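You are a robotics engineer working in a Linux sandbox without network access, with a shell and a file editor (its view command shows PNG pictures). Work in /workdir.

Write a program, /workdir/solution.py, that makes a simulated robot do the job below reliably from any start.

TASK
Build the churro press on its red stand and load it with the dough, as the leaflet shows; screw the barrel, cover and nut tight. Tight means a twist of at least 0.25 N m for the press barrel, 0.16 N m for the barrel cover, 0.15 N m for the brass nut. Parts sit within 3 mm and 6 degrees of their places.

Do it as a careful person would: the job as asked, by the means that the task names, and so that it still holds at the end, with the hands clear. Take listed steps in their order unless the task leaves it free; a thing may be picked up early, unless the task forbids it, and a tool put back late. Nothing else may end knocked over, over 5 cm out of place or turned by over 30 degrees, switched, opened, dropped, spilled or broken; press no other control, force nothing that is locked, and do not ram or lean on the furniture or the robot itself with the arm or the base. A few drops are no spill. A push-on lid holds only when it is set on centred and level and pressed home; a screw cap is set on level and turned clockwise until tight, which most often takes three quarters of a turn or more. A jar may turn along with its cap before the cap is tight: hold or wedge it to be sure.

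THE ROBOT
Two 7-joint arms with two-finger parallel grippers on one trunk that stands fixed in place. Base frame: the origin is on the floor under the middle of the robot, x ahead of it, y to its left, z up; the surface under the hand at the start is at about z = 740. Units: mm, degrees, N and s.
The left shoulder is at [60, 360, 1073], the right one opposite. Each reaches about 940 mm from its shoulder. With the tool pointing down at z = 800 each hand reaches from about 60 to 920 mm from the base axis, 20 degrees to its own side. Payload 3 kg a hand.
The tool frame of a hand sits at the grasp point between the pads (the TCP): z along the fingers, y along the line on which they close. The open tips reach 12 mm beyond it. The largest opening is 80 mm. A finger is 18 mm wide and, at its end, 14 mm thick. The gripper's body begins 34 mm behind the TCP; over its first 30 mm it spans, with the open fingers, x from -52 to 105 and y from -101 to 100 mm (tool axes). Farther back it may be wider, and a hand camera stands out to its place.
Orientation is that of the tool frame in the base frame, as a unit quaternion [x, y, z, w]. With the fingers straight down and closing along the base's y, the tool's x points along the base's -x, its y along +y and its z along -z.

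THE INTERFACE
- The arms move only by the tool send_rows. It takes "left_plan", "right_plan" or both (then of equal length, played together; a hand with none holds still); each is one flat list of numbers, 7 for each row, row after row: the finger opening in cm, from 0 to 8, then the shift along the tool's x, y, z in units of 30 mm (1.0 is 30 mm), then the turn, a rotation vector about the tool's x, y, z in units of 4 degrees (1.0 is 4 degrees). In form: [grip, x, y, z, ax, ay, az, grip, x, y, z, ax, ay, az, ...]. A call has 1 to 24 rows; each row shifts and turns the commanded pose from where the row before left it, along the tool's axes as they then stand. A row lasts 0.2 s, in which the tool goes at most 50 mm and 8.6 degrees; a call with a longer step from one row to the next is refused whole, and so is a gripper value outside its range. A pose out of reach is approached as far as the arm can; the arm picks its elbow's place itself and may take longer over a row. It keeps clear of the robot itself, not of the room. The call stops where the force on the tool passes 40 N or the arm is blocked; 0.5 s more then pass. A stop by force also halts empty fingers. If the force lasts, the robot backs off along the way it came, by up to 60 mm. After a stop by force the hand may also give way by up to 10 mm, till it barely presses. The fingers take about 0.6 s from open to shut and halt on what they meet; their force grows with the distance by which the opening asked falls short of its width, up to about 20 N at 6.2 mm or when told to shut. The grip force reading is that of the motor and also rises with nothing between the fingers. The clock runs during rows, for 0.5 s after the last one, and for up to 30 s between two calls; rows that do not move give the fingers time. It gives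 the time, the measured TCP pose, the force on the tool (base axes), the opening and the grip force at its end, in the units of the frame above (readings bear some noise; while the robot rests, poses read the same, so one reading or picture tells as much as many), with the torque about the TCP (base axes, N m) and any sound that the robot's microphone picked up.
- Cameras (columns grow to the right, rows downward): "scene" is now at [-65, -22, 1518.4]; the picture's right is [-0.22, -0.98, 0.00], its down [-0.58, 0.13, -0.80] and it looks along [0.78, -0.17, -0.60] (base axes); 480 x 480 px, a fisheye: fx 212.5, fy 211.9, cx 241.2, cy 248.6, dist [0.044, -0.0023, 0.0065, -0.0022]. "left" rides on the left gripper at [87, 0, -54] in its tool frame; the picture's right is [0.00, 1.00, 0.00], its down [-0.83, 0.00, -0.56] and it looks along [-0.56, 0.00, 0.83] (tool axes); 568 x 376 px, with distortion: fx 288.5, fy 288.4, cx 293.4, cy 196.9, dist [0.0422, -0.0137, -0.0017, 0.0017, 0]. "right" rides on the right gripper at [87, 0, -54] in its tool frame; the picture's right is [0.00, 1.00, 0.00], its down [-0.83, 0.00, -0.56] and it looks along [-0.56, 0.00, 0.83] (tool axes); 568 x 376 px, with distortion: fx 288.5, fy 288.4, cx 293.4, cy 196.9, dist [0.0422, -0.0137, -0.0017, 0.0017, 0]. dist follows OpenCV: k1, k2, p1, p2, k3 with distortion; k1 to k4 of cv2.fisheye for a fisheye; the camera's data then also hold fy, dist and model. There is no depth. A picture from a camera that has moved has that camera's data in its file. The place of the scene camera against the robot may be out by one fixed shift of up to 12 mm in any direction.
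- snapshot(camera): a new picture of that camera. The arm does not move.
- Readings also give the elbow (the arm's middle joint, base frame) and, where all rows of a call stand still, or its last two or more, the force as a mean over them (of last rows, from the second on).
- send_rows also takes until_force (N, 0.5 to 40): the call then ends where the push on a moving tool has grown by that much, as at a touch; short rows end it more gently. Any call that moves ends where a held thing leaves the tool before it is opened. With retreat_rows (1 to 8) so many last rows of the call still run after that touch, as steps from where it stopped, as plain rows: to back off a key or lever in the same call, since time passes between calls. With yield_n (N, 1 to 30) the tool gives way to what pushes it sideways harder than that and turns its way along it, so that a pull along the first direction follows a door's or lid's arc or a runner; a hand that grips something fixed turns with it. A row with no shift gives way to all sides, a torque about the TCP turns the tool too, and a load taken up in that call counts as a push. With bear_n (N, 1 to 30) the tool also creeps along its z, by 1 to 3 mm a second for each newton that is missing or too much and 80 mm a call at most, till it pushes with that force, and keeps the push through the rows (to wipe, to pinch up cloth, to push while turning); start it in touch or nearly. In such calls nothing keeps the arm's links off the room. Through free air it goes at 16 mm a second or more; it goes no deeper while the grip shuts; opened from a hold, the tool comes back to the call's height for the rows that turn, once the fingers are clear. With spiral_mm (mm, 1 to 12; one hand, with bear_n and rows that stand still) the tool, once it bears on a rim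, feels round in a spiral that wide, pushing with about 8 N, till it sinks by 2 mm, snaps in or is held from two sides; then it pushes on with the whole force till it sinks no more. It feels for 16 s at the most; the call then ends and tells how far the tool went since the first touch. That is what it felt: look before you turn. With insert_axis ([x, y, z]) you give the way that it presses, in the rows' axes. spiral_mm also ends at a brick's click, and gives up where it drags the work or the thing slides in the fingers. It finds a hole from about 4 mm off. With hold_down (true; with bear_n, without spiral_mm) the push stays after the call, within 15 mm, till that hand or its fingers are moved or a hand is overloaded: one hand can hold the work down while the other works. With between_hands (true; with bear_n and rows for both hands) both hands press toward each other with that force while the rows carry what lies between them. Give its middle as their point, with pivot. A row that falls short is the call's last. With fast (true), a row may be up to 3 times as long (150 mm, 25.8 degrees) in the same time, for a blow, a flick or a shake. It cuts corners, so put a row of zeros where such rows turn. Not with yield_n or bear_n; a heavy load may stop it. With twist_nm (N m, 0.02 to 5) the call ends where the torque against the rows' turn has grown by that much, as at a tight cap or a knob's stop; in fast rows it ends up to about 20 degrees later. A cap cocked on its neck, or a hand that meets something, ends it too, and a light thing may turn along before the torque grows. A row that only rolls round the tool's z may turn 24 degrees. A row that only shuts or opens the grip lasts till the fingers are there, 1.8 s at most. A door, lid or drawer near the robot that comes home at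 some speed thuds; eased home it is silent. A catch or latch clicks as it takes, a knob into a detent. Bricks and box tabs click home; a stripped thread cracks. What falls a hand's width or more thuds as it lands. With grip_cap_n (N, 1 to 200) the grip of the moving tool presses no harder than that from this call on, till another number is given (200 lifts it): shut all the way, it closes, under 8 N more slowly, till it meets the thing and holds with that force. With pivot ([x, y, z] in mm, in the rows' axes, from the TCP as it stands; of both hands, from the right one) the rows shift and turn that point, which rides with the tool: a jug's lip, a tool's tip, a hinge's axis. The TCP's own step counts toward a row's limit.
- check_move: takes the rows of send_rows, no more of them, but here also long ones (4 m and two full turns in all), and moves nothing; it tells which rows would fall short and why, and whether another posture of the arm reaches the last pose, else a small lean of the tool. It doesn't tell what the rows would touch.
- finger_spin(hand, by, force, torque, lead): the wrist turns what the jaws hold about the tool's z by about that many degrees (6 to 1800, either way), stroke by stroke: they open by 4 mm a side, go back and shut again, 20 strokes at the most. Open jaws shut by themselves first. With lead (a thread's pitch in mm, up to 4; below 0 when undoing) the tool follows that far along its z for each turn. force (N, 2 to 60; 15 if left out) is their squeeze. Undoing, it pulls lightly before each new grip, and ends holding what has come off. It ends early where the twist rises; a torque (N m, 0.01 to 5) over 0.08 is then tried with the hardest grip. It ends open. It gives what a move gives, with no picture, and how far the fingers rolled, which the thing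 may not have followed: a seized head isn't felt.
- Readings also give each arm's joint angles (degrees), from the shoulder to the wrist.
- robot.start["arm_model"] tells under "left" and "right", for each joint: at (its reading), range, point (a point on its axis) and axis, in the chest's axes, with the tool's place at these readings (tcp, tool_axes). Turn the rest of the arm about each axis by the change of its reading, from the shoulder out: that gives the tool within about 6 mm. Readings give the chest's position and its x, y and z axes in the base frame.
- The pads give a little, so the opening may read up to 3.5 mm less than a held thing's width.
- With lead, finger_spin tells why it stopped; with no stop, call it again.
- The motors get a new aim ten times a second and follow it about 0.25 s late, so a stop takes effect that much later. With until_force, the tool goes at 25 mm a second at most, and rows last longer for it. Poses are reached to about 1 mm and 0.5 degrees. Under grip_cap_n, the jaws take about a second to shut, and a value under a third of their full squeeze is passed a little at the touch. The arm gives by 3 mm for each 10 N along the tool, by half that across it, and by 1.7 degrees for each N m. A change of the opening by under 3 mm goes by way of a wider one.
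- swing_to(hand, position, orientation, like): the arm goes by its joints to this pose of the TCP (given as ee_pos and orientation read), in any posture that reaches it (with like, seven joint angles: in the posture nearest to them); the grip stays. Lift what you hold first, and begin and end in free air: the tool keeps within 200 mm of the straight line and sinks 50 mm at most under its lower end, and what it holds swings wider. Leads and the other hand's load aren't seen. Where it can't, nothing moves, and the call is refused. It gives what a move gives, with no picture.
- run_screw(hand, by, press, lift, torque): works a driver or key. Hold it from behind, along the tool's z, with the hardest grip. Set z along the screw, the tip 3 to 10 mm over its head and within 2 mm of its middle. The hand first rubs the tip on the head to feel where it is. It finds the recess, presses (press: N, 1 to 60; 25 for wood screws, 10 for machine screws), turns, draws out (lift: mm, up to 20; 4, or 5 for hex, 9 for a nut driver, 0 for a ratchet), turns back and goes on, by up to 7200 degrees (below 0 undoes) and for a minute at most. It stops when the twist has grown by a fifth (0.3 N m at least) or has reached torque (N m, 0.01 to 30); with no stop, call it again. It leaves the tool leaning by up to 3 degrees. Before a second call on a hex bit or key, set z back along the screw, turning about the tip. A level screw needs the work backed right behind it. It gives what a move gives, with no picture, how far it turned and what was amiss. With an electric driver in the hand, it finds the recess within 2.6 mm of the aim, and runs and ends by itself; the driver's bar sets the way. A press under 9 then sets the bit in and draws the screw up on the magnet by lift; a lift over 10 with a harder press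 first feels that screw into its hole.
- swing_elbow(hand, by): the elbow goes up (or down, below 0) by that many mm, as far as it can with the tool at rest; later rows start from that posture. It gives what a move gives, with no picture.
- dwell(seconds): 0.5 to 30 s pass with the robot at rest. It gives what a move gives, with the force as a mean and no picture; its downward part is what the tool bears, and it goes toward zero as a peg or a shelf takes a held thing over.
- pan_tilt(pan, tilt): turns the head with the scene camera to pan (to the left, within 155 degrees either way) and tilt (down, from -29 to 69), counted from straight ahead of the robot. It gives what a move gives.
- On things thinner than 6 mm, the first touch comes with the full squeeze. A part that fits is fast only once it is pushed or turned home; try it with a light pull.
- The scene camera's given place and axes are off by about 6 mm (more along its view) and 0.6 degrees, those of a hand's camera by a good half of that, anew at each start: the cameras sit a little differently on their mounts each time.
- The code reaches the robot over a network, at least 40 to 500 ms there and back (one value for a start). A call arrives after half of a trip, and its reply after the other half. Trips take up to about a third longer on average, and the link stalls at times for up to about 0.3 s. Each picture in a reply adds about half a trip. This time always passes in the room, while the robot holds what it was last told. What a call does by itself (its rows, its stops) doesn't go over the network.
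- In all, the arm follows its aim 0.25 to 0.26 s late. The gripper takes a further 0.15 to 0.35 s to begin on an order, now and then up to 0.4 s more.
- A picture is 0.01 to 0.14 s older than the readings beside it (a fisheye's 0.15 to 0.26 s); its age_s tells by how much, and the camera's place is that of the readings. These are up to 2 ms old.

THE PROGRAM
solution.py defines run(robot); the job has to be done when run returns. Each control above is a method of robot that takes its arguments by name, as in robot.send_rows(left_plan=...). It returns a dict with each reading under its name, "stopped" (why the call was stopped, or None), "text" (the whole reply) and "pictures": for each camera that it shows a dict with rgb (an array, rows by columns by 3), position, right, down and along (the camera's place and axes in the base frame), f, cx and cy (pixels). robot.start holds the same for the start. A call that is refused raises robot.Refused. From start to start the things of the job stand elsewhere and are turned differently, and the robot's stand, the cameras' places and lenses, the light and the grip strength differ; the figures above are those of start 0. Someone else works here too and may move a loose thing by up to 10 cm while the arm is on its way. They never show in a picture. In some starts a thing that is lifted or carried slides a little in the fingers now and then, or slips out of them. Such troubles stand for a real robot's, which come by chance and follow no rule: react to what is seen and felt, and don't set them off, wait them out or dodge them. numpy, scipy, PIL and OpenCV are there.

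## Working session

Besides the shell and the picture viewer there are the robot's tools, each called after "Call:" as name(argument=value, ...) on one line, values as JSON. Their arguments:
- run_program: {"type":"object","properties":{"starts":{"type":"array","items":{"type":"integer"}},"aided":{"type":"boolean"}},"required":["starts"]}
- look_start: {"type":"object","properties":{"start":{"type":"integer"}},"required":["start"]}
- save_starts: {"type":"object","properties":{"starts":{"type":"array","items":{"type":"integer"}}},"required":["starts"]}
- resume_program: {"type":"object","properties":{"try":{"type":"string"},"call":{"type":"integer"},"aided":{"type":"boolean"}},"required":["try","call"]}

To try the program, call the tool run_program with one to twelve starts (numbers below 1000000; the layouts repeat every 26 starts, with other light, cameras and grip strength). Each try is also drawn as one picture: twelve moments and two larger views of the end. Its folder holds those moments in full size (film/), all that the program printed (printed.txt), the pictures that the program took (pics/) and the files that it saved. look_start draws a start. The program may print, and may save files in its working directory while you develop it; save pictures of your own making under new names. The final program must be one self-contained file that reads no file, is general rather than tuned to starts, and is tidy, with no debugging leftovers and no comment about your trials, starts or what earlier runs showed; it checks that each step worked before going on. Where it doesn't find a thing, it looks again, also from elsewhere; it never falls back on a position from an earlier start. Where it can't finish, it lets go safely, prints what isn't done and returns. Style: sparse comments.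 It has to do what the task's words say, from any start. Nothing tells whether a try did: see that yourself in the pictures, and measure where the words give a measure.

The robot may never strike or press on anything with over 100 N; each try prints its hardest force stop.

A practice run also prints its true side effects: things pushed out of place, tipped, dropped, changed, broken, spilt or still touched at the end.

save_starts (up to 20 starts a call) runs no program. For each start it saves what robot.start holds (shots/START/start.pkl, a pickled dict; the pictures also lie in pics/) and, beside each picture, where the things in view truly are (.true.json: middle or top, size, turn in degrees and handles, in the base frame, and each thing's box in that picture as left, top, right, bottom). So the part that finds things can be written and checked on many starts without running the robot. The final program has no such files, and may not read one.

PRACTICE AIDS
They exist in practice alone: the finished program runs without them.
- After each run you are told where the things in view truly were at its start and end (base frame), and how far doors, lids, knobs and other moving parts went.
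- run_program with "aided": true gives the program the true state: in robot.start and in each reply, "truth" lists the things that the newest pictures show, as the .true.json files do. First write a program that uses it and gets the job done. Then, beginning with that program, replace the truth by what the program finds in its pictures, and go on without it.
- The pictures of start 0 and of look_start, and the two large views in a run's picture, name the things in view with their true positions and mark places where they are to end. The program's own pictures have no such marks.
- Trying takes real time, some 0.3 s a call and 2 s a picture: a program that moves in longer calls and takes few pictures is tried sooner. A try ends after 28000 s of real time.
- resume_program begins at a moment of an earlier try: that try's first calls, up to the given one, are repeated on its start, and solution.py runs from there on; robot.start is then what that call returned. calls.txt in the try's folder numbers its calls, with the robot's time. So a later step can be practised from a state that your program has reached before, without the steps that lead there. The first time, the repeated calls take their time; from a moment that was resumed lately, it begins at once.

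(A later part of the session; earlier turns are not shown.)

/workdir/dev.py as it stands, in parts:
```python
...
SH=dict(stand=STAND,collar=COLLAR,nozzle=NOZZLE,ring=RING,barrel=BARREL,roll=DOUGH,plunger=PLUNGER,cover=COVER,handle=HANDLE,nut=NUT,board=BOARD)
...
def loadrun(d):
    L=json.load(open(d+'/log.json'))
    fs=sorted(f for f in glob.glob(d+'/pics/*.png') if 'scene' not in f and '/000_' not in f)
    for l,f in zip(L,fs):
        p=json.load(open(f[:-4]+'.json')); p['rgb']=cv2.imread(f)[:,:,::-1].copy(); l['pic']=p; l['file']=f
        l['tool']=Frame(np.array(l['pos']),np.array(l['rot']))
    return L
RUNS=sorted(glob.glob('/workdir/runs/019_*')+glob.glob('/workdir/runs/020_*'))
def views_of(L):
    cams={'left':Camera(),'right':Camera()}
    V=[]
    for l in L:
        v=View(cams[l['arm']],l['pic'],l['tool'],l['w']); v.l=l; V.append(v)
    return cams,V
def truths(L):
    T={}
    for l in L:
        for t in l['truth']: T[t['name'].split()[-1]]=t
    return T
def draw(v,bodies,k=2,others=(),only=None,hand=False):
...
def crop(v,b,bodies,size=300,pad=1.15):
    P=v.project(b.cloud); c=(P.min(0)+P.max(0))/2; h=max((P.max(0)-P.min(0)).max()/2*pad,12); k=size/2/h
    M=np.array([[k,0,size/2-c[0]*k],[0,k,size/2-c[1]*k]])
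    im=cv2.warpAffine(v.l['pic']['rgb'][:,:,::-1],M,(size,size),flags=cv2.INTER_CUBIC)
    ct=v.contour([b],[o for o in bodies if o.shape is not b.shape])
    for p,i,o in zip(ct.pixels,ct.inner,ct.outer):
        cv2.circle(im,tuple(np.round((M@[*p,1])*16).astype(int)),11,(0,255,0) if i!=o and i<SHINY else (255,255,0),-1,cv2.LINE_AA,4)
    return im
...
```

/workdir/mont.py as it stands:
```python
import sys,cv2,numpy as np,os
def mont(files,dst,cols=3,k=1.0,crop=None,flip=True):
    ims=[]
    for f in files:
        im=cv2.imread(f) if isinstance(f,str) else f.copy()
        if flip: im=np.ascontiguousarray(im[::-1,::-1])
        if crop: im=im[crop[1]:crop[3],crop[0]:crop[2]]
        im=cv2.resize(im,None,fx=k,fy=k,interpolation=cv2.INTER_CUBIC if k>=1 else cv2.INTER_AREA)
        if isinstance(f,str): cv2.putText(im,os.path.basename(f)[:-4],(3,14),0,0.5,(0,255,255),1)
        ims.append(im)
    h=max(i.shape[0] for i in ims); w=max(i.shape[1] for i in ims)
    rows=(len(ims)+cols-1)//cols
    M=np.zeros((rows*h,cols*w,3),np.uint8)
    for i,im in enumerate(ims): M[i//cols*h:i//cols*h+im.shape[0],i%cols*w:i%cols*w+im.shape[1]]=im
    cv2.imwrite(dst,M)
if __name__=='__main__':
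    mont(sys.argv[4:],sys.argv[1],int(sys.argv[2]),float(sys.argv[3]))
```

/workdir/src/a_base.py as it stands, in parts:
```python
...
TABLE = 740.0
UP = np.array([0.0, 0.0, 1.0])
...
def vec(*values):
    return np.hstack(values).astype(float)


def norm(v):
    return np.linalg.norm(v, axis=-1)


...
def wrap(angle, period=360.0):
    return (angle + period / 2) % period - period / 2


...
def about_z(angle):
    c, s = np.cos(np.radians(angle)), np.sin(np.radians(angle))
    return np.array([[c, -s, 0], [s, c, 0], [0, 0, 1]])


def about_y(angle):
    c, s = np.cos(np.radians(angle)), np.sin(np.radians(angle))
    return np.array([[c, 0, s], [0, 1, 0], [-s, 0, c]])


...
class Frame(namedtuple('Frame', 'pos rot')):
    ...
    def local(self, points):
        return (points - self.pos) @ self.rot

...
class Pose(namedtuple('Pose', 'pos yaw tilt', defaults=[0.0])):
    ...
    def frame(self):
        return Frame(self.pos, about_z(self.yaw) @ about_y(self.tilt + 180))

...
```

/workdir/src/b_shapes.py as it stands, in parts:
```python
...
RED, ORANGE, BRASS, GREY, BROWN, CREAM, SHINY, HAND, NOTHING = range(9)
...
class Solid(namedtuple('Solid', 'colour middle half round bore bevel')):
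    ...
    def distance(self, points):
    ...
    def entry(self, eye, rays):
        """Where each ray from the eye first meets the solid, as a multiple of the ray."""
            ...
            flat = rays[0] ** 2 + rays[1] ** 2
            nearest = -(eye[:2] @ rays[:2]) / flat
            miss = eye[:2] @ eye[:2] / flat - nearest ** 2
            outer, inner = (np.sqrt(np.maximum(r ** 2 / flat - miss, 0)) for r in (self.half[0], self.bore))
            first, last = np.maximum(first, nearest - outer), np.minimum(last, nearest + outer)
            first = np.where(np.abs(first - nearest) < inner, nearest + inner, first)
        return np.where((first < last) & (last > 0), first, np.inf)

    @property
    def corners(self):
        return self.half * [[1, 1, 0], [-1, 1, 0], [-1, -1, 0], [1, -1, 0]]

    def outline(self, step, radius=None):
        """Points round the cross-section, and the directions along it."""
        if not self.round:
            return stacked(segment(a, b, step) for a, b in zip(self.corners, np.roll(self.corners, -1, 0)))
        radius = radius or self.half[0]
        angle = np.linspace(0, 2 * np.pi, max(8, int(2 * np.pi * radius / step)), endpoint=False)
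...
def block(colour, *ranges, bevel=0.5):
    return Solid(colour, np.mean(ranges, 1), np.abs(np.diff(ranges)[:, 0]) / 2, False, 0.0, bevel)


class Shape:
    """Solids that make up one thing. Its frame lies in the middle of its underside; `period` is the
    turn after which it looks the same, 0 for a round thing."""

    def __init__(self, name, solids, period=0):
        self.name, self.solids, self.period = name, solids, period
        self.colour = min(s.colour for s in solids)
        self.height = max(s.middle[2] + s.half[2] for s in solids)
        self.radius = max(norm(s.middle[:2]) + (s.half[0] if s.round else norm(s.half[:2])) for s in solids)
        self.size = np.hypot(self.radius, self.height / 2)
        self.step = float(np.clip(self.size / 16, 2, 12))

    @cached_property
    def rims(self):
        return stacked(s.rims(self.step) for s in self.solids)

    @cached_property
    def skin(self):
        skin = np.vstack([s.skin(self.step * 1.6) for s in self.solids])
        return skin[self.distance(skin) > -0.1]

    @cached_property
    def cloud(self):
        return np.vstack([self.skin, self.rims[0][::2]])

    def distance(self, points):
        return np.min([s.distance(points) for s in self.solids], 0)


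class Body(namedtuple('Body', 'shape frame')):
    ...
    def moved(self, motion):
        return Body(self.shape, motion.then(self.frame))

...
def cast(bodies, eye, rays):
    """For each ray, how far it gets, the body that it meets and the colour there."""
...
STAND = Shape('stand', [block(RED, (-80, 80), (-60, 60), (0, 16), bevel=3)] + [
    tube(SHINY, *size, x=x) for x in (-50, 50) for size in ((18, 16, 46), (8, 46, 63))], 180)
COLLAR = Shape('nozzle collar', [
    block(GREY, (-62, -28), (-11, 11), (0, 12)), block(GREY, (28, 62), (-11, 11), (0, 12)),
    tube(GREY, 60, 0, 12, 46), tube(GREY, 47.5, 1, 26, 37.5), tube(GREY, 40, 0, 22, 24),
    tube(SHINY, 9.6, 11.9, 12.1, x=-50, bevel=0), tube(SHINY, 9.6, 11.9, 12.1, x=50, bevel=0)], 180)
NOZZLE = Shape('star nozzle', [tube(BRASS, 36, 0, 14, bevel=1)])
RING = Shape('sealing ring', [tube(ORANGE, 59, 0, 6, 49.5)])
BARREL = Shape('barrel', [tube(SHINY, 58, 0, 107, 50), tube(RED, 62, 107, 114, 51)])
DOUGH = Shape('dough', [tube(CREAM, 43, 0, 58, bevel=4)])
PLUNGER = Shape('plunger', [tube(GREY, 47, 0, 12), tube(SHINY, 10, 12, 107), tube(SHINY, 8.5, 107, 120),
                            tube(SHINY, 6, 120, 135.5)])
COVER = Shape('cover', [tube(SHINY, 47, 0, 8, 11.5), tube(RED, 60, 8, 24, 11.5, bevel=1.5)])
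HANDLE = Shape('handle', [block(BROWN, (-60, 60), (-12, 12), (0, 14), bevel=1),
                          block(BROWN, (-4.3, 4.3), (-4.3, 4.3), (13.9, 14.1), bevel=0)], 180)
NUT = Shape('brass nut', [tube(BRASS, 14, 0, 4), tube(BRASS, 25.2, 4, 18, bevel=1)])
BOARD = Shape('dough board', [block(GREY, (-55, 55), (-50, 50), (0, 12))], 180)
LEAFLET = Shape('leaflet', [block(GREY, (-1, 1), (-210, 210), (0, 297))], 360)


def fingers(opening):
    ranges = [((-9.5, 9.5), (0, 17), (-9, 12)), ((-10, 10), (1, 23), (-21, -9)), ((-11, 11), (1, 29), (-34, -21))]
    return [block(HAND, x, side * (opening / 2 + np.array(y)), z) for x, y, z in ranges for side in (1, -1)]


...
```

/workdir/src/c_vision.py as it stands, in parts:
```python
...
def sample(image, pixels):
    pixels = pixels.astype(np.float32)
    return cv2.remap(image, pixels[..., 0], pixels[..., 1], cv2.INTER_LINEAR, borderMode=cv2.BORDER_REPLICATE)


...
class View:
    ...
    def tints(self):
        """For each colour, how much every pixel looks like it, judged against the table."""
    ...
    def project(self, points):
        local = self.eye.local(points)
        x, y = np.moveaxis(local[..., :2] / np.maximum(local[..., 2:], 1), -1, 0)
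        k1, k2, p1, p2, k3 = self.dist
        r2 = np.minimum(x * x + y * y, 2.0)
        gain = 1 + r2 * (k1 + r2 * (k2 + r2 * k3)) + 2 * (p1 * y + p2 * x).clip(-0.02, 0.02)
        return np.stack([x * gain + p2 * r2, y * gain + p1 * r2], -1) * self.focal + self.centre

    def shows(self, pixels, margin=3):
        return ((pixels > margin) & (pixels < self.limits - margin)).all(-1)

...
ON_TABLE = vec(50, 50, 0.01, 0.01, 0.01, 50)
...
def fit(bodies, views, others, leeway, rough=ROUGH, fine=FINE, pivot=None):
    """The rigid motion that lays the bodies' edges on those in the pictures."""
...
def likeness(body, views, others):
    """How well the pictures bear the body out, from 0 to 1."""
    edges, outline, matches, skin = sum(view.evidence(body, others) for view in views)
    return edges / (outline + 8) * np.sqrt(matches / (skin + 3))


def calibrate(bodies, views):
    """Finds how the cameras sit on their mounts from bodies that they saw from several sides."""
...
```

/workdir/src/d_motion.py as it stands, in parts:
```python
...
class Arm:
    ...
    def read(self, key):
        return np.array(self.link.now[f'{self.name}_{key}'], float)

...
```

View /workdir/v/m1.png

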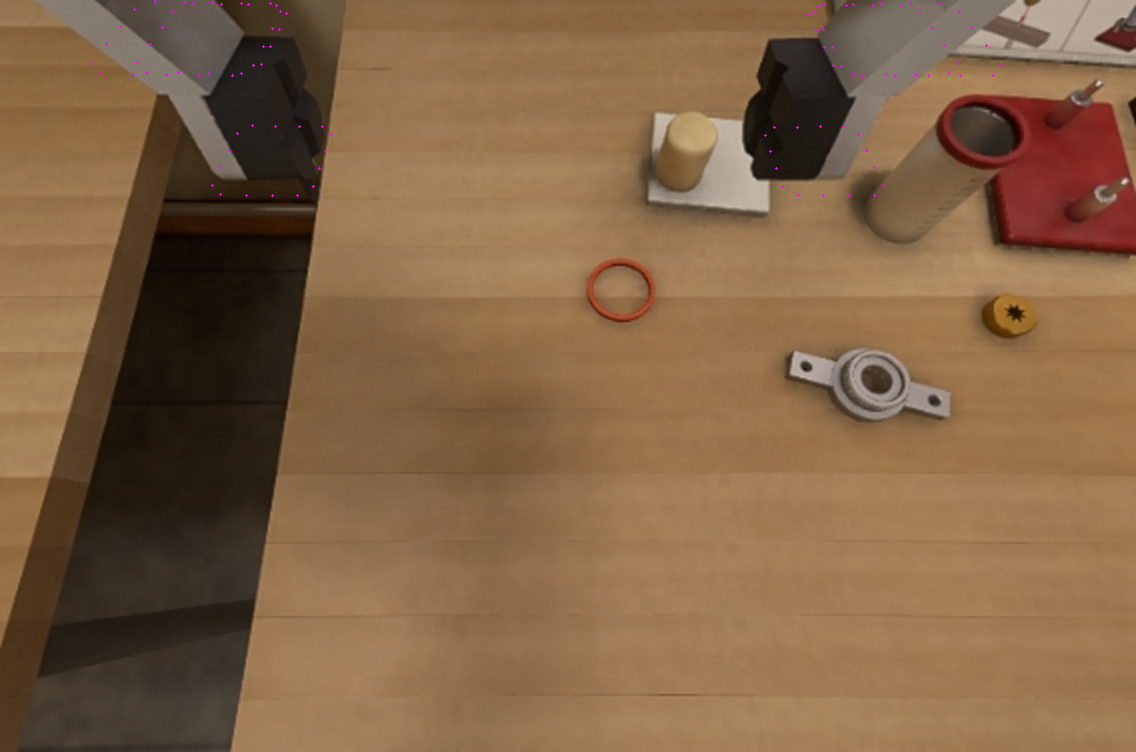

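View /workdir/v/m2.png

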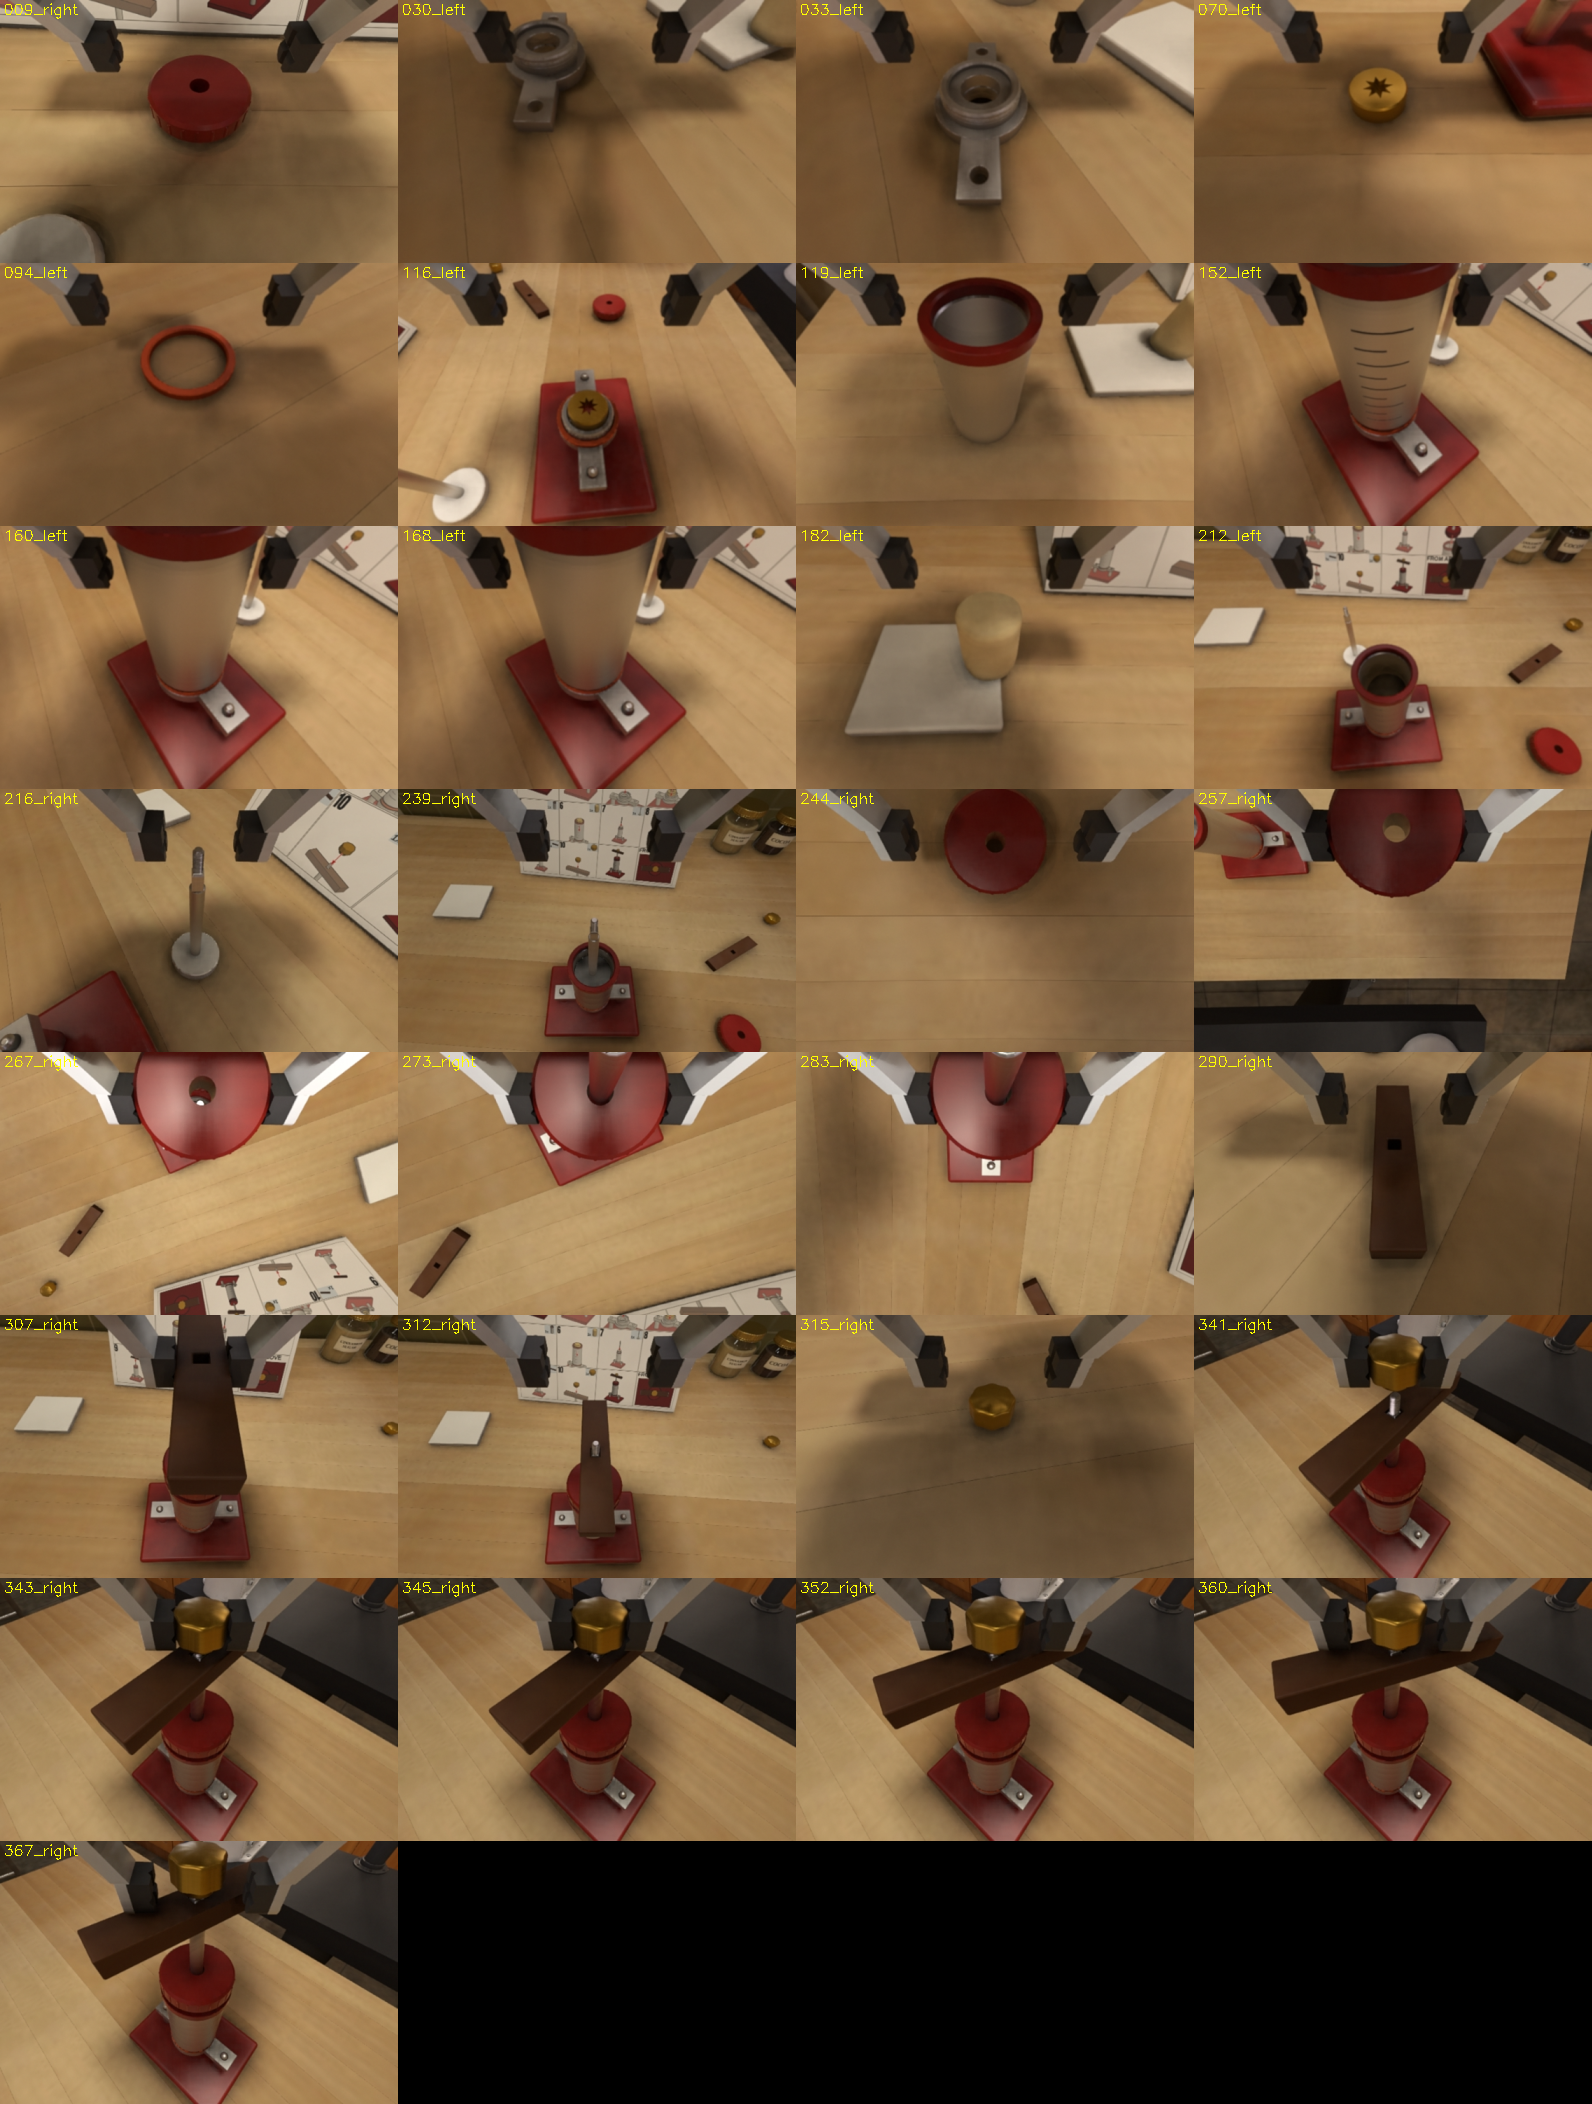

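```bash
cd /workdir && python - <<'EOF'
p='src/b_shapes.py'; s=open(p).read()
s=s.replace("""    ranges = [((-9.5, 9.5), (0, 17), (-9, 12)), ((-10, 10), (1, 23), (-21, -9)), ((-11, 11), (1, 29), (-34, -21))]
""","""    ranges = [((-9.5, 9.5), (-1, 15), (2, 12)), ((-9.5, 9.5), (-2, 19), (-10, 2)),
              ((-10, 10), (0, 29), (-22, -10)), ((-11, 11), (2, 40), (-34, -22))]
""")
s=s.replace("""LEAFLET = Shape('leaflet', [block(GREY, (-1, 1), (-210, 210), (0, 297))], 360)
""","""LEAFLET = Shape('leaflet', [block(GREY, (-1, 1), (-215, 215), (0, 300))], 360)
LEAFLET_FOOT = Shape('leaflet', [block(GREY, (0, 60), (-210, 210), (0, 1))], 360)
""")
open(p,'w').write(s)
p='src/c_vision.py'; s=open(p).read()
s=s.replace("""    @property
    def eye(self):""","""    @cached_property
    def clear(self):
        \"\"\"1 where the fingers are not in the way.\"\"\"
        mask = np.ones(self.rgb.shape[:2], np.float32)
        for solid in self.hand.shape.solids:
            corners = np.vstack([solid.middle + solid.corners + end * solid.half * UP for end in (1, -1)])
            cv2.fillConvexPoly(mask, cv2.convexHull(np.int32(self.project(self.tool.points(corners)))), 0)
        return cv2.erode(mask, np.ones((9, 9)))

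    @property
    def eye(self):""")
s+='''

# ---------------------------------------------------------------- finding things

CELL = 3.0
WORKTOP = np.array([[270.0, -720], [1010, 720]])
LOOSE = vec(50, 50, 8, 12, 12, 50)


def resting(shape, rot, spot, floor=TABLE):
    """The shape turned by rot, with its middle over the spot and its lowest point on the floor."""
    middle = rot @ UP * shape.height / 2
    return Body(shape, Frame(vec(spot[:2] - middle[:2], floor - (shape.cloud @ rot[2]).min()), rot))


def overhead(views, colour, height, area):
    """The share of the pictures that show the colour at each cell of a level plane."""
    axes = [np.arange(low, high, CELL) for low, high in area.T]
    points = np.stack(np.meshgrid(*axes, [height], indexing='ij'), -1)[:, :, 0]
    total = weight = 0
    for view in views:
        pixels = view.project(points)
        clear = view.shows(pixels) * sample(view.clear, pixels)
        total, weight = total + clear * sample(view.tints[colour], pixels), weight + clear
    return points, np.float32(total / (weight + 0.3))


def stencil(body):
    """The coloured top of a body over the origin as a filter, and the height of that top."""
    half = int(body.shape.size / CELL) + 6
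    cells = np.moveaxis(np.mgrid[-half:half + 1, -half:half + 1, :1], 0, -1).reshape(-1, 3) * CELL
    eye = UP * 1e5
    depth, _, colour = cast([body], eye, cells + UP * TABLE - eye)
    inside = (colour == body.shape.colour).reshape(2 * half + 1, -1)
    around = ndimage.binary_dilation(inside, iterations=5) & ~ndimage.binary_dilation(inside)
    height = np.median(eye[2] + depth[inside.ravel()] * (TABLE - eye[2]))
    return np.float32(inside / inside.sum() - 0.7 * around / around.sum()), height


def proposals(shape, rot, views, area, count, yaws=None):
    """The places where the colours in the pictures best suit the shape lying as rot says."""
    if yaws is None:
        yaws = range(0, 180 if shape.period else 360, 12) if shape.period or abs(rot[2, 2]) < 0.9 else [0]
    kernel, height = stencil(resting(shape, rot, np.zeros(2)))
    points, plan = overhead(views, shape.colour, height, area)
    centre = (len(kernel) // 2,) * 2
    scores = np.array([cv2.filter2D(plan, -1, cv2.warpAffine(kernel, cv2.getRotationMatrix2D(centre, yaw, 1), kernel.shape),
                                    borderType=cv2.BORDER_CONSTANT) for yaw in yaws])
    best = scores.max(0)
    peaks = np.argwhere((best == ndimage.maximum_filter(best, 9)) & (best > 0.06))
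    peaks = sorted(map(tuple, peaks), key=lambda cell: -best[cell])[:count]
    return [resting(shape, about_z(yaws[scores[:, i, j].argmax()]) @ rot, points[i, j]) for i, j in peaks]


def overlap(body, others):
    """How deep the body and the others reach into each other."""
    near = [other for other in others if norm(other.middle - body.middle) < other.shape.size + body.shape.size]
    return max([0] + [-min(other.distance(body.cloud).min(), body.distance(other.cloud).min()) for other in near])


def supported(body, others):
    """The body set down on the table, or on the board or stand where it is over one."""
    floor = TABLE
    for other in others:
        if other.shape in (BOARD, STAND) and body.shape.size < other.shape.size:
            plate = other.shape.solids[0]
            if plate.distance(vec(other.frame.local(body.middle)[:2], plate.middle[2])) < 0:
                floor = TABLE + 2 * plate.half[2]
    return resting(body.shape, body.frame.rot, body.middle, floor)


def refined(body, views, others, leeway=ON_TABLE, **options):
    return body.moved(fit([body], views, others, leeway, **options))


def search(shape, rots, views, others, area=WORKTOP):
    """The best likeness that the pictures give for the shape, and the body that has it."""
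    found = [(0.0, None)]
    for rot in rots:
        candidates = [supported(body, others) for body in proposals(shape, rot, views, area, 12)]
        for body in [body for body in candidates if overlap(body, others) < 9][:3]:
            seen = [view for view in views if view.shows(view.project(body.middle), -20)]
            if seen:
                body = supported(refined(body, seen, others, rough=(8, 5), fine=(3, 2)), others)
                found.append((likeness(body, seen, others) * (overlap(body, others) < 5), body))
            if found[-1][0] > 0.6:
                return found[-1]
    return max(found, key=lambda pair: pair[0])


def find_leaflet(views):
    area = np.array([[700.0, -600], [1100, 600]])
    feet = proposals(LEAFLET_FOOT, np.eye(3), views, area, 1, range(-20, 21, 2))
    return [Body(LEAFLET, Frame(foot.frame.pos, foot.frame.rot @ about_y(27))) for foot in feet]
'''
open(p,'w').write(s)
EOF
cat > t_det.py <<'EOF'
from dev import *
import mont
I=np.eye(3)
ORDER=[STAND,BOARD,BARREL,COLLAR,COVER,HANDLE,PLUNGER,RING,DOUGH,NOZZLE,NUT]
sel=[d for d in RUNS if not sys.argv[1:] or d.split('start')[-1] in sys.argv[1:]]
for d in sel:
    L=[l for l in loadrun(d)]; cams,V=views_of(L); T=truths(L); t0=time.time(); V=[v for v in V if v.l['tag']=='survey']
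    found=find_leaflet(V); lt=T['leaflet']; lf=found[0]
    out='%s leaf %s %.0f'%(d[-2:],np.round(lf.middle-lt['centre']),wrap(lf.frame.yaw-lt['yaw']-90))
    TB={b.shape:b for b in map(tbody,T.values()) if b}
    for sh in ORDER:
        sc,b=search(sh,[I]+([about_y(90)] if sh is DOUGH else []),V,found)
        if b is None: out+=' NO-'+sh.name; continue
        found.append(b); e=norm(b.middle-TB[sh].middle)
        out+=' | %s %.2f%s'%(sh.name.split()[-1][:3],sc,' ERR%.0f'%e if e>5 else '')
    print(out,'%.1fs'%(time.time()-t0),flush=True)
mont.mont([draw(v,found,1,hand=True) for v in V],'v/m1.png',3,1)
EOF
python t_det.py 26 27 28
```

```text
26 leaf [144.  -4.   1.] 0 | sta 0.55 | boa 0.78 ERR5 | bar 0.76 | col 0.60 | cov 0.64 ERR8 | han 0.66 ERR6 | plu 0.53 | rin 0.67 ERR6 | dou 0.53 | noz 0.52 | nut 0.64 7.1s
27 leaf [-28.   8.   1.] -1 | sta 0.56 ERR6 | boa 0.60 | bar 0.70 | col 0.45 | cov 0.66 ERR6 | han 0.72 ERR7 | plu 0.67 ERR6 | rin 0.77 | dou 0.67 ERR6 | noz 0.67 ERR7 | nut 0.57 ERR5 6.2s
28 leaf [144.  10.   1.] -3 | sta 0.64 | boa 0.67 ERR6 | bar 0.69 | col 0.52 ERR5 | cov 0.76 | han 0.64 ERR5 | plu 0.63 | rin 0.75 ERR5 | dou 0.53 ERR6 | noz 0.74 | nut 0.70 6.9s
```

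```bash
cd /workdir && python - <<'EOF'
p='src/b_shapes.py'; s=open(p).read()
s=s.replace("[block(GREY, (0, 60), (-210, 210), (0, 1))], 360)","[block(GREY, (0, 40), (-210, 210), (0, 1)),\n                                 block(SHINY, (40, 60), (-230, 230), (0, 1))], 360)")
open(p,'w').write(s)
p='src/c_vision.py'; s=open(p).read()
s=s.replace("& ~ndimage.binary_dilation(inside)\n","& (colour == NOTHING).reshape(inside.shape)\n")
open(p,'w').write(s)
s=open('t_det.py').read().replace("if e>5","if e>11")
open('t_det.py','w').write(s)
EOF
(python t_det.py 26 27 28 29 30 31 32 33 34 35 36 > /tmp/a.txt &  python t_det.py 38 41 42 44 45 46 47 48 49 51 37 > /tmp/b.txt; wait); cat /tmp/a.txt /tmp/b.txt
```

```text
26 leaf [-33.  -1.   1.] 0 | sta 0.55 | boa 0.78 | bar 0.76 | col 0.60 | cov 0.64 | han 0.66 | plu 0.53 | rin 0.67 | dou 0.53 | noz 0.52 | nut 0.64 7.9s
27 leaf [-28.   8.   1.] -1 | sta 0.56 | boa 0.60 | bar 0.70 | col 0.45 | cov 0.66 | han 0.72 | plu 0.67 | rin 0.77 | dou 0.67 | noz 0.67 | nut 0.57 6.2s
28 leaf [-27.  -0.   1.] 1 | sta 0.64 | boa 0.67 | bar 0.69 | col 0.52 | cov 0.76 | han 0.64 | plu 0.63 | rin 0.75 | dou 0.53 | noz 0.74 | nut 0.70 7.3s
29 leaf [-30.  -0.   1.] -1 | sta 0.64 | boa 0.77 | bar 0.56 | col 0.46 | cov 0.85 | han 0.81 | plu 0.51 | rin 0.68 | dou 0.70 | noz 0.66 | nut 0.80 6.2s
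30 leaf [-25.   8.   1.] 1 | sta 0.62 | boa 0.73 | bar 0.70 | col 0.56 | cov 0.76 | han 0.60 | plu 0.51 | rin 0.80 | dou 0.65 | noz 0.67 | nut 0.78 5.9s
31 leaf [-24.  17.   1.] -1 | sta 0.65 | boa 0.67 | bar 0.47 | col 0.39 | cov 0.73 | han 0.45 | plu 0.55 ERR407 | rin 0.77 | dou 0.62 | noz 0.76 | nut 0.69 6.7s
32 leaf [-31.   2.   1.] 0 | sta 0.57 | boa 0.79 | bar 0.67 | col 0.51 | cov 0.69 | han 0.80 | plu 0.56 | rin 0.96 | dou 0.67 | noz 0.82 | nut 0.77 6.2s
33 leaf [-25.  -1.   1.] -1 | sta 0.73 | boa 0.84 | bar 0.84 | col 0.51 | cov 0.76 | han 0.65 | plu 0.52 ERR229 | rin 0.89 | dou 0.77 | noz 0.85 | nut 0.82 6.8s
34 leaf [-25.  -4.   1.] 0 | sta 0.67 | boa 0.91 | bar 0.84 | col 0.61 | cov 0.72 | han 0.82 | plu 0.70 | rin 0.97 | dou 0.85 | noz 0.80 | nut 0.79 5.3s
35 leaf [-30.  14.   1.] 0 | sta 0.70 | boa 0.80 | bar 0.69 | col 0.53 | cov 0.79 | han 0.64 | plu 0.48 | rin 0.84 | dou 0.51 | noz 0.72 | nut 0.75 7.5s
36 leaf [-28.   0.   1.] 0 | sta 0.63 | boa 0.89 | bar 0.89 | col 0.71 | cov 0.86 | han 0.47 ERR14 | plu 0.56 | rin 0.97 | dou 0.77 | noz 0.84 | nut 0.82 5.1s
37 leaf [-29.   3.   1.] 0 | sta 0.61 | boa 0.75 | bar 0.66 | col 0.58 | cov 0.66 | han 0.75 | plu 0.50 | rin 0.75 | dou 0.79 | noz 0.70 | nut 0.83 8.1s
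38 leaf [-28.   6.   1.] -1 | sta 0.66 | boa 0.86 | bar 0.55 | col 0.55 | cov 0.71 | han 0.64 | plu 0.62 ERR571 | rin 0.82 | dou 0.82 | noz 0.78 | nut 0.59 7.3s
41 leaf [-27.  -2.   1.] -1 | sta 0.66 | boa 0.81 | bar 0.78 | col 0.56 | cov 0.70 | han 0.59 | plu 0.52 | rin 0.64 | dou 0.30 ERR1062 | noz 0.78 | nut 0.65 7.7s
42 leaf [-27.   4.   1.] 1 | sta 0.68 | boa 0.86 | bar 0.68 | col 0.73 | cov 0.76 | han 0.77 | plu 0.56 | rin 0.90 | dou 0.69 | noz 0.80 | nut 0.73 7.0s
44 leaf [-28.   1.   1.] -1 | sta 0.72 | boa 0.83 | bar 0.88 | col 0.75 | cov 0.83 | han 0.67 | plu 0.77 ERR384 | rin 0.96 | dou 0.62 | noz 0.83 | nut 0.82 7.0s
45 leaf [-25.   1.   1.] 0 | sta 0.74 | boa 0.91 | bar 0.78 | col 0.54 | cov 0.83 | han 0.73 | plu 0.61 | rin 0.95 | dou 0.93 | noz 0.84 | nut 0.77 5.8s
46 leaf [-31.  -4.   1.] -1 | sta 0.69 | boa 0.49 ERR219 | bar 0.86 | col 0.60 | cov 0.79 | han 0.69 | plu 0.62 | rin 0.90 | dou 0.47 ERR12 | noz 0.74 | nut 0.80 7.4s
47 leaf [-24.  -2.   1.] -1 | sta 0.67 | boa 0.89 | bar 0.83 | col 0.59 | cov 0.81 | han 0.65 | plu 0.64 | rin 0.96 | dou 0.83 | noz 0.90 | nut 0.88 5.5s
48 leaf [-29.   1.   1.] 0 | sta 0.63 | boa 0.79 | bar 0.83 | col 0.63 | cov 0.75 | han 0.66 | plu 0.46 | rin 0.72 | dou 0.77 | noz 0.83 | nut 0.73 7.0s
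49 leaf [-27.   3.   1.] -1 | sta 0.72 | boa 0.91 | bar 0.84 | col 0.68 | cov 0.86 | han 0.81 | plu 0.65 | rin 0.96 | dou 0.82 | noz 0.84 | nut 0.87 5.1s
51 leaf [-32.   5.   1.] 0 | sta 0.56 | boa 0.63 | bar 0.49 | col 0.58 | cov 0.58 | han 0.52 | plu 0.59 | rin 0.69 | dou 0.54 | noz 0.49 | nut 0.78 9.0s
```

```bash
cd /workdir && cat > t_det2.py <<'EOF'
from dev import *
import mont
I=np.eye(3)
ORDER=[STAND,BOARD,BARREL,COLLAR,COVER,HANDLE,PLUNGER,RING,DOUGH,NOZZLE,NUT]
ims=[]
for arg in sys.argv[1:]:
    n,name=arg.split(':'); d=[d for d in RUNS if d.endswith('start'+n)][0]
    L=[l for l in loadrun(d)]; cams,V=views_of(L); T=truths(L); V=[v for v in V if v.l['tag']=='survey']
    found=find_leaflet(V); TB={b.shape:b for b in map(tbody,T.values()) if b}
    for sh in ORDER:
        sc,b=search(sh,[I]+([about_y(90)] if sh is DOUGH else []),V,found)
        if sh is SH[name]:
            print(n,sc,b.middle,'true',TB[sh].middle,T[name]['tilt'],[np.round(p.middle[:2]) for p in proposals(sh,I,V,WORKTOP,6)])
            t=refined(TB[sh],V,found); print('  true like',likeness(t,V,found),overlap(t,found))
            for bb in (b,t):
                vs=sorted([v for v in V if v.shows(v.project(bb.middle),10)],key=lambda v:norm(v.eye.pos-bb.middle))[:2]
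                ims+=[crop(v,bb,found,200,2) for v in (vs*2)[:2]]
            break
        found.append(b)
mont.mont(ims,'v/m1.png',8,1)
EOF
python t_det2.py 31:plunger 33:plunger 38:plunger 44:plunger 36:handle 41:roll 46:board 46:roll
```

```text
31 0.5458368135475103 [890.99 250.9  807.75] true [ 771.   -138.    807.75] 0 [array([ 771., -141.]), array([690., 285.]), array([882., 252.]), array([687., 357.]), array([ 987., -135.]), array([630., 285.])]
  true like 0.44843432300950337 0
33 0.5237828008789241 [907.32 -20.7  807.75] true [ 768.   -203.    807.75] 0 [array([ 768., -207.]), array([894., -21.]), array([741., 252.]), array([681., 252.]), array([987., -15.]), array([681., 186.])]
  true like 0.5019405675393057 0
38 0.6242064216692489 [969.17 310.4  807.75] true [ 604.   -129.    807.75] 0 [array([ 603., -126.]), array([963., 312.]), array([813., 333.]), array([291., 696.]), array([756., 309.]), array([789., 396.])]
  true like 0.5597447234660508 0
44 0.7687012255946821 [859.93 331.61 807.75] true [639.    18.   807.75] 0 [array([636.,  18.]), array([849., 333.]), array([573., 297.]), array([609., 357.]), array([525., 327.]), array([558., 387.])]
  true like 0.533420960239077 0
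36 0.46601133825664665 [ 605.6  -330.11  747.05] true [ 611.   -343.    747.05] 0 [array([ 600., -312.]), array([ 606., -330.]), array([ 915., -204.]), array([ 933., -225.]), array([ 900., -132.]), array([924., -96.])]
  true like 0.7563323644815874 0
41 0.2980979805396912 [ 997.1  -537.15  769.  ] true [707. 484. 773.] 15 [array([711., 480.]), array([ 960., -369.]), array([ 993., -537.]), array([ 990., -579.]), array([ 636., -597.]), array([ 969., -297.])]
  true like 0.5472118394984659 5.165543894921154
46 0.4926252796934093 [954.56 179.84 746.  ] true [775. 306. 746.] 0 [array([768., 294.]), array([963.,  12.]), array([954., 192.]), array([912., 180.]), array([954., 129.]), array([966., -36.])]
  true like 0.7256011171631903 0
46 0.47306264010410864 [762.34 347.15 769.  ] true [764. 348. 781.] 0 [array([762., 348.]), array([516., 696.]), array([ 990., -579.]), array([ 987., -333.]), array([ 954., -420.]), array([ 963., -333.])]
  true like 0.8307220566163268 0
```

View /workdir/v/m1.png

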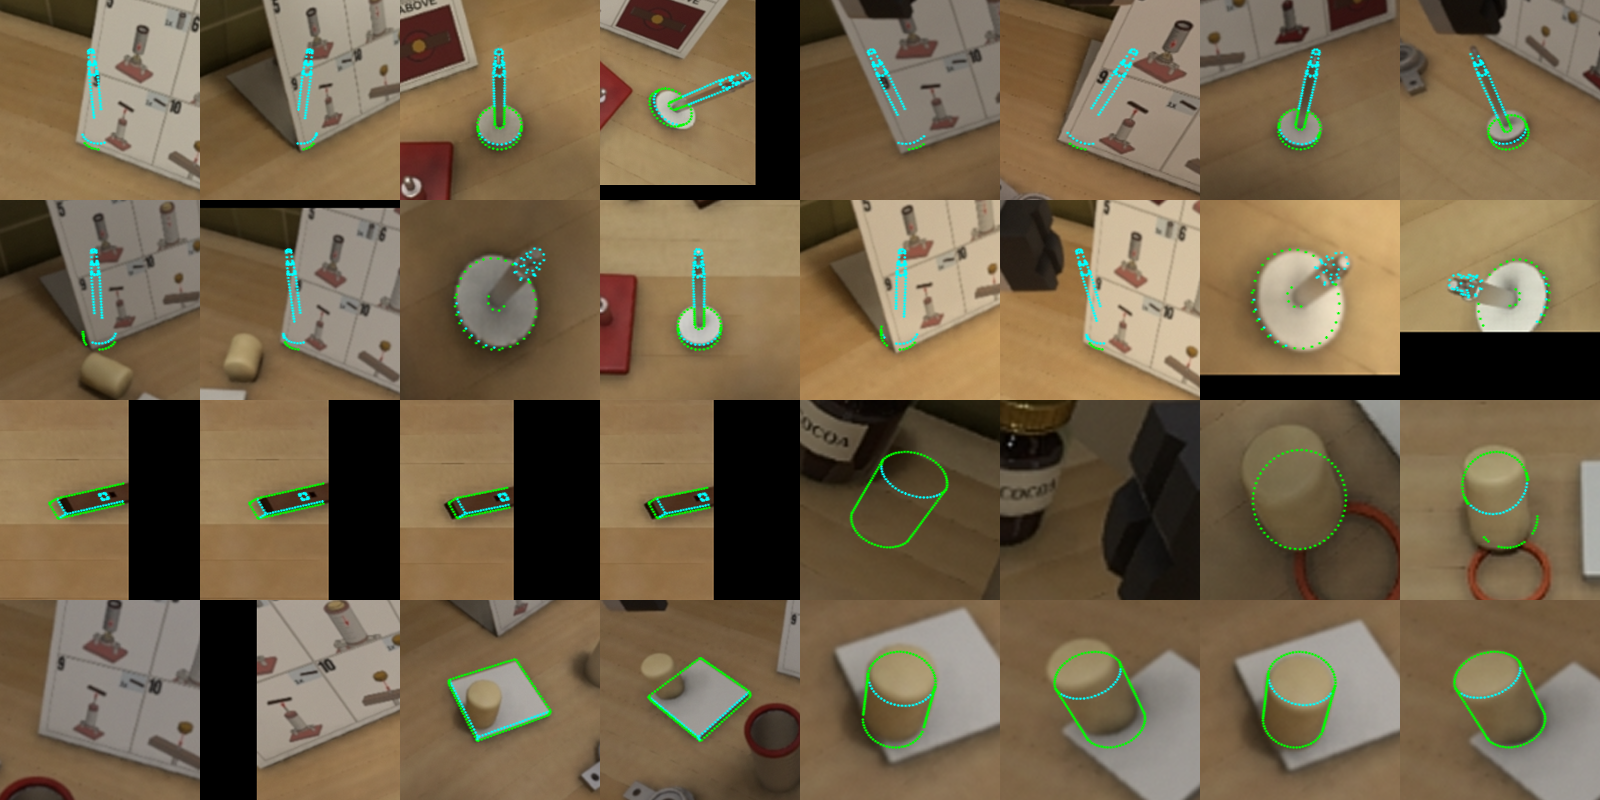

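```bash
cd /workdir && python - <<'EOF'
p='src/b_shapes.py'; s=open(p).read()
s=s.replace("block(GREY, (-1, 1), (-215, 215), (0, 300))","block(GREY, (0, 130), (-220, 220), (0, 300))")
open(p,'w').write(s)
p='src/c_vision.py'; s=open(p).read()
a=s.index("    return [resting(shape, about_z(yaws["); b=s.index("def overlap")
s=s[:a]+"""    return [(best[i, j], resting(shape, about_z(yaws[scores[:, i, j].argmax()]) @ rot, points[i, j])) for i, j in peaks]


"""+s[b:]
a=s.index("def search(")
s=s[:a]+'''def settled(body, views, others):
    """The body refitted; it is taken to rest flat unless the pictures clearly show it otherwise."""
    flat = refined(body, views, others)
    if len(views) < 3:
        return flat
    free = refined(flat, views, others, LOOSE, rough=(9, 6, 4))
    tipped = abs(free.frame.lean - flat.frame.lean) > 5 or abs(free.middle[2] - flat.middle[2]) > 4
    return free if tipped and likeness(free, views, others) > likeness(flat, views, others) + 0.04 else flat


def search(shape, rots, views, others, area=WORKTOP):
    """The body of that shape which the pictures bear out best, and how well they do."""
    found = [(0.0, 0.0, None)]
    for rot in rots:
        candidates = [(score, supported(body, others)) for score, body in proposals(shape, rot, views, area, 15)]
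        candidates = [(score, body) for score, body in candidates if overlap(body, others) < 10]
        for score, body in candidates[:3]:
            seen = [view for view in views if view.shows(view.project(body.middle), -20)]
            if seen and score > 0.5 * candidates[0][0]:
                body = supported(refined(body, seen, others, rough=(12, 8, 5), fine=(3, 2)), others)
                match = likeness(body, seen, others) * (overlap(body, others) < 8)
                found.append((match * (0.5 + score), match, body))
    return max(found, key=lambda entry: entry[0])[:0:-1]


def find_leaflet(views):
    area = np.array([[700.0, -600], [1100, 600]])
    feet = proposals(LEAFLET_FOOT, np.eye(3), views, area, 1, range(-20, 21, 2))
    return [Body(LEAFLET, Frame(foot.frame.pos, foot.frame.rot @ about_y(27))) for _, foot in feet]
'''
open(p,'w').write(s)
EOF
cat > t_det.py <<'EOF'
from dev import *
import mont
I=np.eye(3)
ORDER=[STAND,BOARD,BARREL,COLLAR,COVER,HANDLE,PLUNGER,RING,DOUGH,NOZZLE,NUT]
sel=[d for d in RUNS if not sys.argv[1:] or d.split('start')[-1] in sys.argv[1:]]
for d in sel:
    L=[l for l in loadrun(d)]; cams,V=views_of(L); T=truths(L); t0=time.time(); V=[v for v in V if v.l['tag']=='survey']
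    found=find_leaflet(V); out=d[-2:]
    TB={b.shape:b for b in map(tbody,T.values()) if b}
    for sh in ORDER:
        b,sc=search(sh,[I]+([about_y(90)] if sh is DOUGH else []),V,found)
        if b is None: out+=' NO-'+sh.name; continue
        found.append(b)
    t1=time.time()
    found[1:]=calibrate(found[1:],V); t2=time.time()
    for i,b in enumerate(found):
        if i==0: continue
        o=found[:i]+found[i+1:]; seen=[v for v in V if v.shows(v.project(b.middle),-20)]
        b=found[i]=settled(b,seen,o); sh=b.shape; e=norm(b.middle-TB[sh].middle); sc=likeness(b,seen,o)
        out+=' | %s %.2f%s%s'%(sh.name.split()[-1][:3],sc,' ERR%.0f'%e if e>2.5 else '',' lean%.0f/%d'%(b.frame.lean,TB[sh].frame.lean) if max(b.frame.lean,TB[sh].frame.lean)>1 else '')
    print(out,'%.1f %.1f %.1fs'%(t1-t0,t2-t1,time.time()-t2),flush=True)
mont.mont([draw(v,found,1,hand=True) for v in V],'v/m1.png',3,1)
EOF
export OMP_NUM_THREADS=1 OPENBLAS_NUM_THREADS=1; (python t_det.py 26 27 28 29 30 31 32 33 34 35 36 > /tmp/a.txt &  python t_det.py 38 41 42 44 45 46 47 48 49 51 37 > /tmp/b.txt; wait); cat /tmp/a.txt /tmp/b.txt
```

```text
26 | sta 0.71 | boa 0.90 | bar 0.86 | col 0.63 | cov 0.83 | han 0.78 | plu 0.58 | rin 0.98 | dou 0.77 | noz 0.85 | nut 0.88 13.6 2.8 5.6s
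27 | sta 0.72 | boa 0.86 | bar 0.92 | col 0.64 | cov 0.83 | han 0.79 | plu 0.60 | rin 0.98 | dou 0.80 | noz 0.86 | nut 0.88 10.6 1.9 5.0s
28 | sta 0.74 | boa 0.87 | bar 0.88 | col 0.53 | cov 0.83 | han 0.72 | plu 0.63 | rin 0.99 | dou 0.57 | noz 0.84 | nut 0.85 9.2 2.0 5.8s
29 | sta 0.73 | boa 0.87 | bar 0.89 | col 0.71 lean17/0 | cov 0.85 | han 0.79 | plu 0.59 | rin 0.97 | dou 0.87 | noz 0.87 | nut 0.87 9.6 1.9 4.4s
30 | sta 0.77 | boa 0.89 | bar 0.87 | col 0.58 lean7/0 | cov 0.83 | han 0.69 | plu 0.63 ERR6 lean5/0 | rin 0.98 | dou 0.66 | noz 0.83 | nut 0.87 9.6 1.8 5.4s
31 | sta 0.75 | boa 0.91 | bar 0.89 | col 0.64 ERR4 lean8/0 | cov 0.80 | han 0.67 | plu 0.67 | rin 0.93 | dou 0.63 | noz 0.84 | nut 0.84 8.4 1.5 4.2s
32 | sta 0.74 | boa 0.91 | bar 0.85 | col 0.61 | cov 0.84 | han 0.85 | plu 0.61 | rin 0.95 | dou 0.72 | noz 0.87 | nut 0.88 8.9 1.6 3.8s
33 | sta 0.71 | boa 0.85 | bar 0.86 | col 0.61 lean23/0 | cov 0.84 | han 0.84 lean6/0 | plu 0.54 | rin 0.95 | dou 0.79 | noz 0.87 | nut 0.89 8.3 1.6 4.2s
34 | sta 0.76 | boa 0.91 | bar 0.86 | col 0.62 | cov 0.83 | han 0.86 | plu 0.67 | rin 0.97 | dou 0.85 | noz 0.85 | nut 0.84 9.6 1.6 4.0s
35 | sta 0.74 | boa 0.88 | bar 0.89 | col 0.66 | cov 0.82 | han 0.72 | plu 0.55 | rin 0.98 | dou 0.57 | noz 0.81 | nut 0.80 9.1 1.7 4.4s
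36 | sta 0.69 | boa 0.90 | bar 0.91 | col 0.68 | cov 0.87 | han 0.76 ERR7 | plu 0.56 | rin 0.95 | dou 0.83 | noz 0.85 | nut 0.85 8.0 1.1 2.6s
37 | sta 0.74 | boa 0.85 | bar 0.89 | col 0.65 | cov 0.89 | han 0.75 | plu 0.55 | rin 0.98 | dou 0.94 lean90/90 | noz 0.86 | nut 0.85 14.2 2.3 6.0s
38 | sta 0.77 | boa 0.84 | bar 0.85 | col 0.59 ERR4 lean16/0 | cov 0.85 | han 0.69 | plu 0.59 ERR5 lean5/0 | rin 0.97 | dou 0.86 lean90/90 | noz 0.83 | nut 0.84 9.9 2.7 5.7s
41 | sta 0.74 | boa 0.88 | bar 0.90 | col 0.65 lean12/0 | cov 0.85 | han 0.80 ERR3 | plu 0.58 ERR3 | rin 0.86 | dou 0.86 lean12/14 | noz 0.83 | nut 0.74 ERR689 10.3 1.6 4.4s
42 | sta 0.78 | boa 0.89 | bar 0.93 | col 0.80 | cov 0.84 | han 0.83 | plu 0.58 | rin 0.99 | dou 0.77 lean90/90 | noz 0.78 | nut 0.74 ERR626 8.4 1.7 3.7s
44 | sta 0.75 | boa 0.89 | bar 0.80 | col 0.74 | cov 0.85 | han 0.73 | plu 0.56 | rin 0.96 | dou 0.66 lean90/90 | noz 0.84 | nut 0.82 7.9 1.6 3.2s
45 | sta 0.76 | boa 0.88 | bar 0.80 | col 0.61 lean13/0 | cov 0.83 | han 0.76 | plu 0.60 | rin 0.98 | dou 0.94 | noz 0.83 | nut 0.87 8.5 1.7 4.5s
46 | sta 0.75 | boa 0.81 ERR5 lean13/0 | bar 0.89 | col 0.62 | cov 0.85 | han 0.75 | plu 0.63 | rin 0.96 | dou 0.87 | noz 0.79 | nut 0.87 8.8 1.7 4.3s
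47 | sta 0.76 | boa 0.88 | bar 0.91 | col 0.58 | cov 0.81 | han 0.72 | plu 0.63 | rin 0.97 | dou 0.84 | noz 0.88 | nut 0.87 7.9 1.5 3.4s
48 | sta 0.74 | boa 0.86 | bar 0.84 | col 0.78 ERR5 lean14/0 | cov 0.84 | han 0.81 | plu 0.58 | rin 0.95 | dou 0.82 lean90/90 | noz 0.82 | nut 0.78 ERR461 8.2 1.6 3.8s
49 | sta 0.72 | boa 0.90 | bar 0.85 | col 0.64 | cov 0.85 | han 0.79 | plu 0.59 | rin 0.93 | dou 0.82 | noz 0.85 | nut 0.87 9.5 1.7 4.0s
51 | sta 0.75 | boa 0.85 | bar 0.89 | col 0.60 | cov 0.84 | han 0.83 | plu 0.65 | rin 0.98 | dou 0.81 | noz 0.87 | nut 0.78 9.2 2.1 4.3s
```

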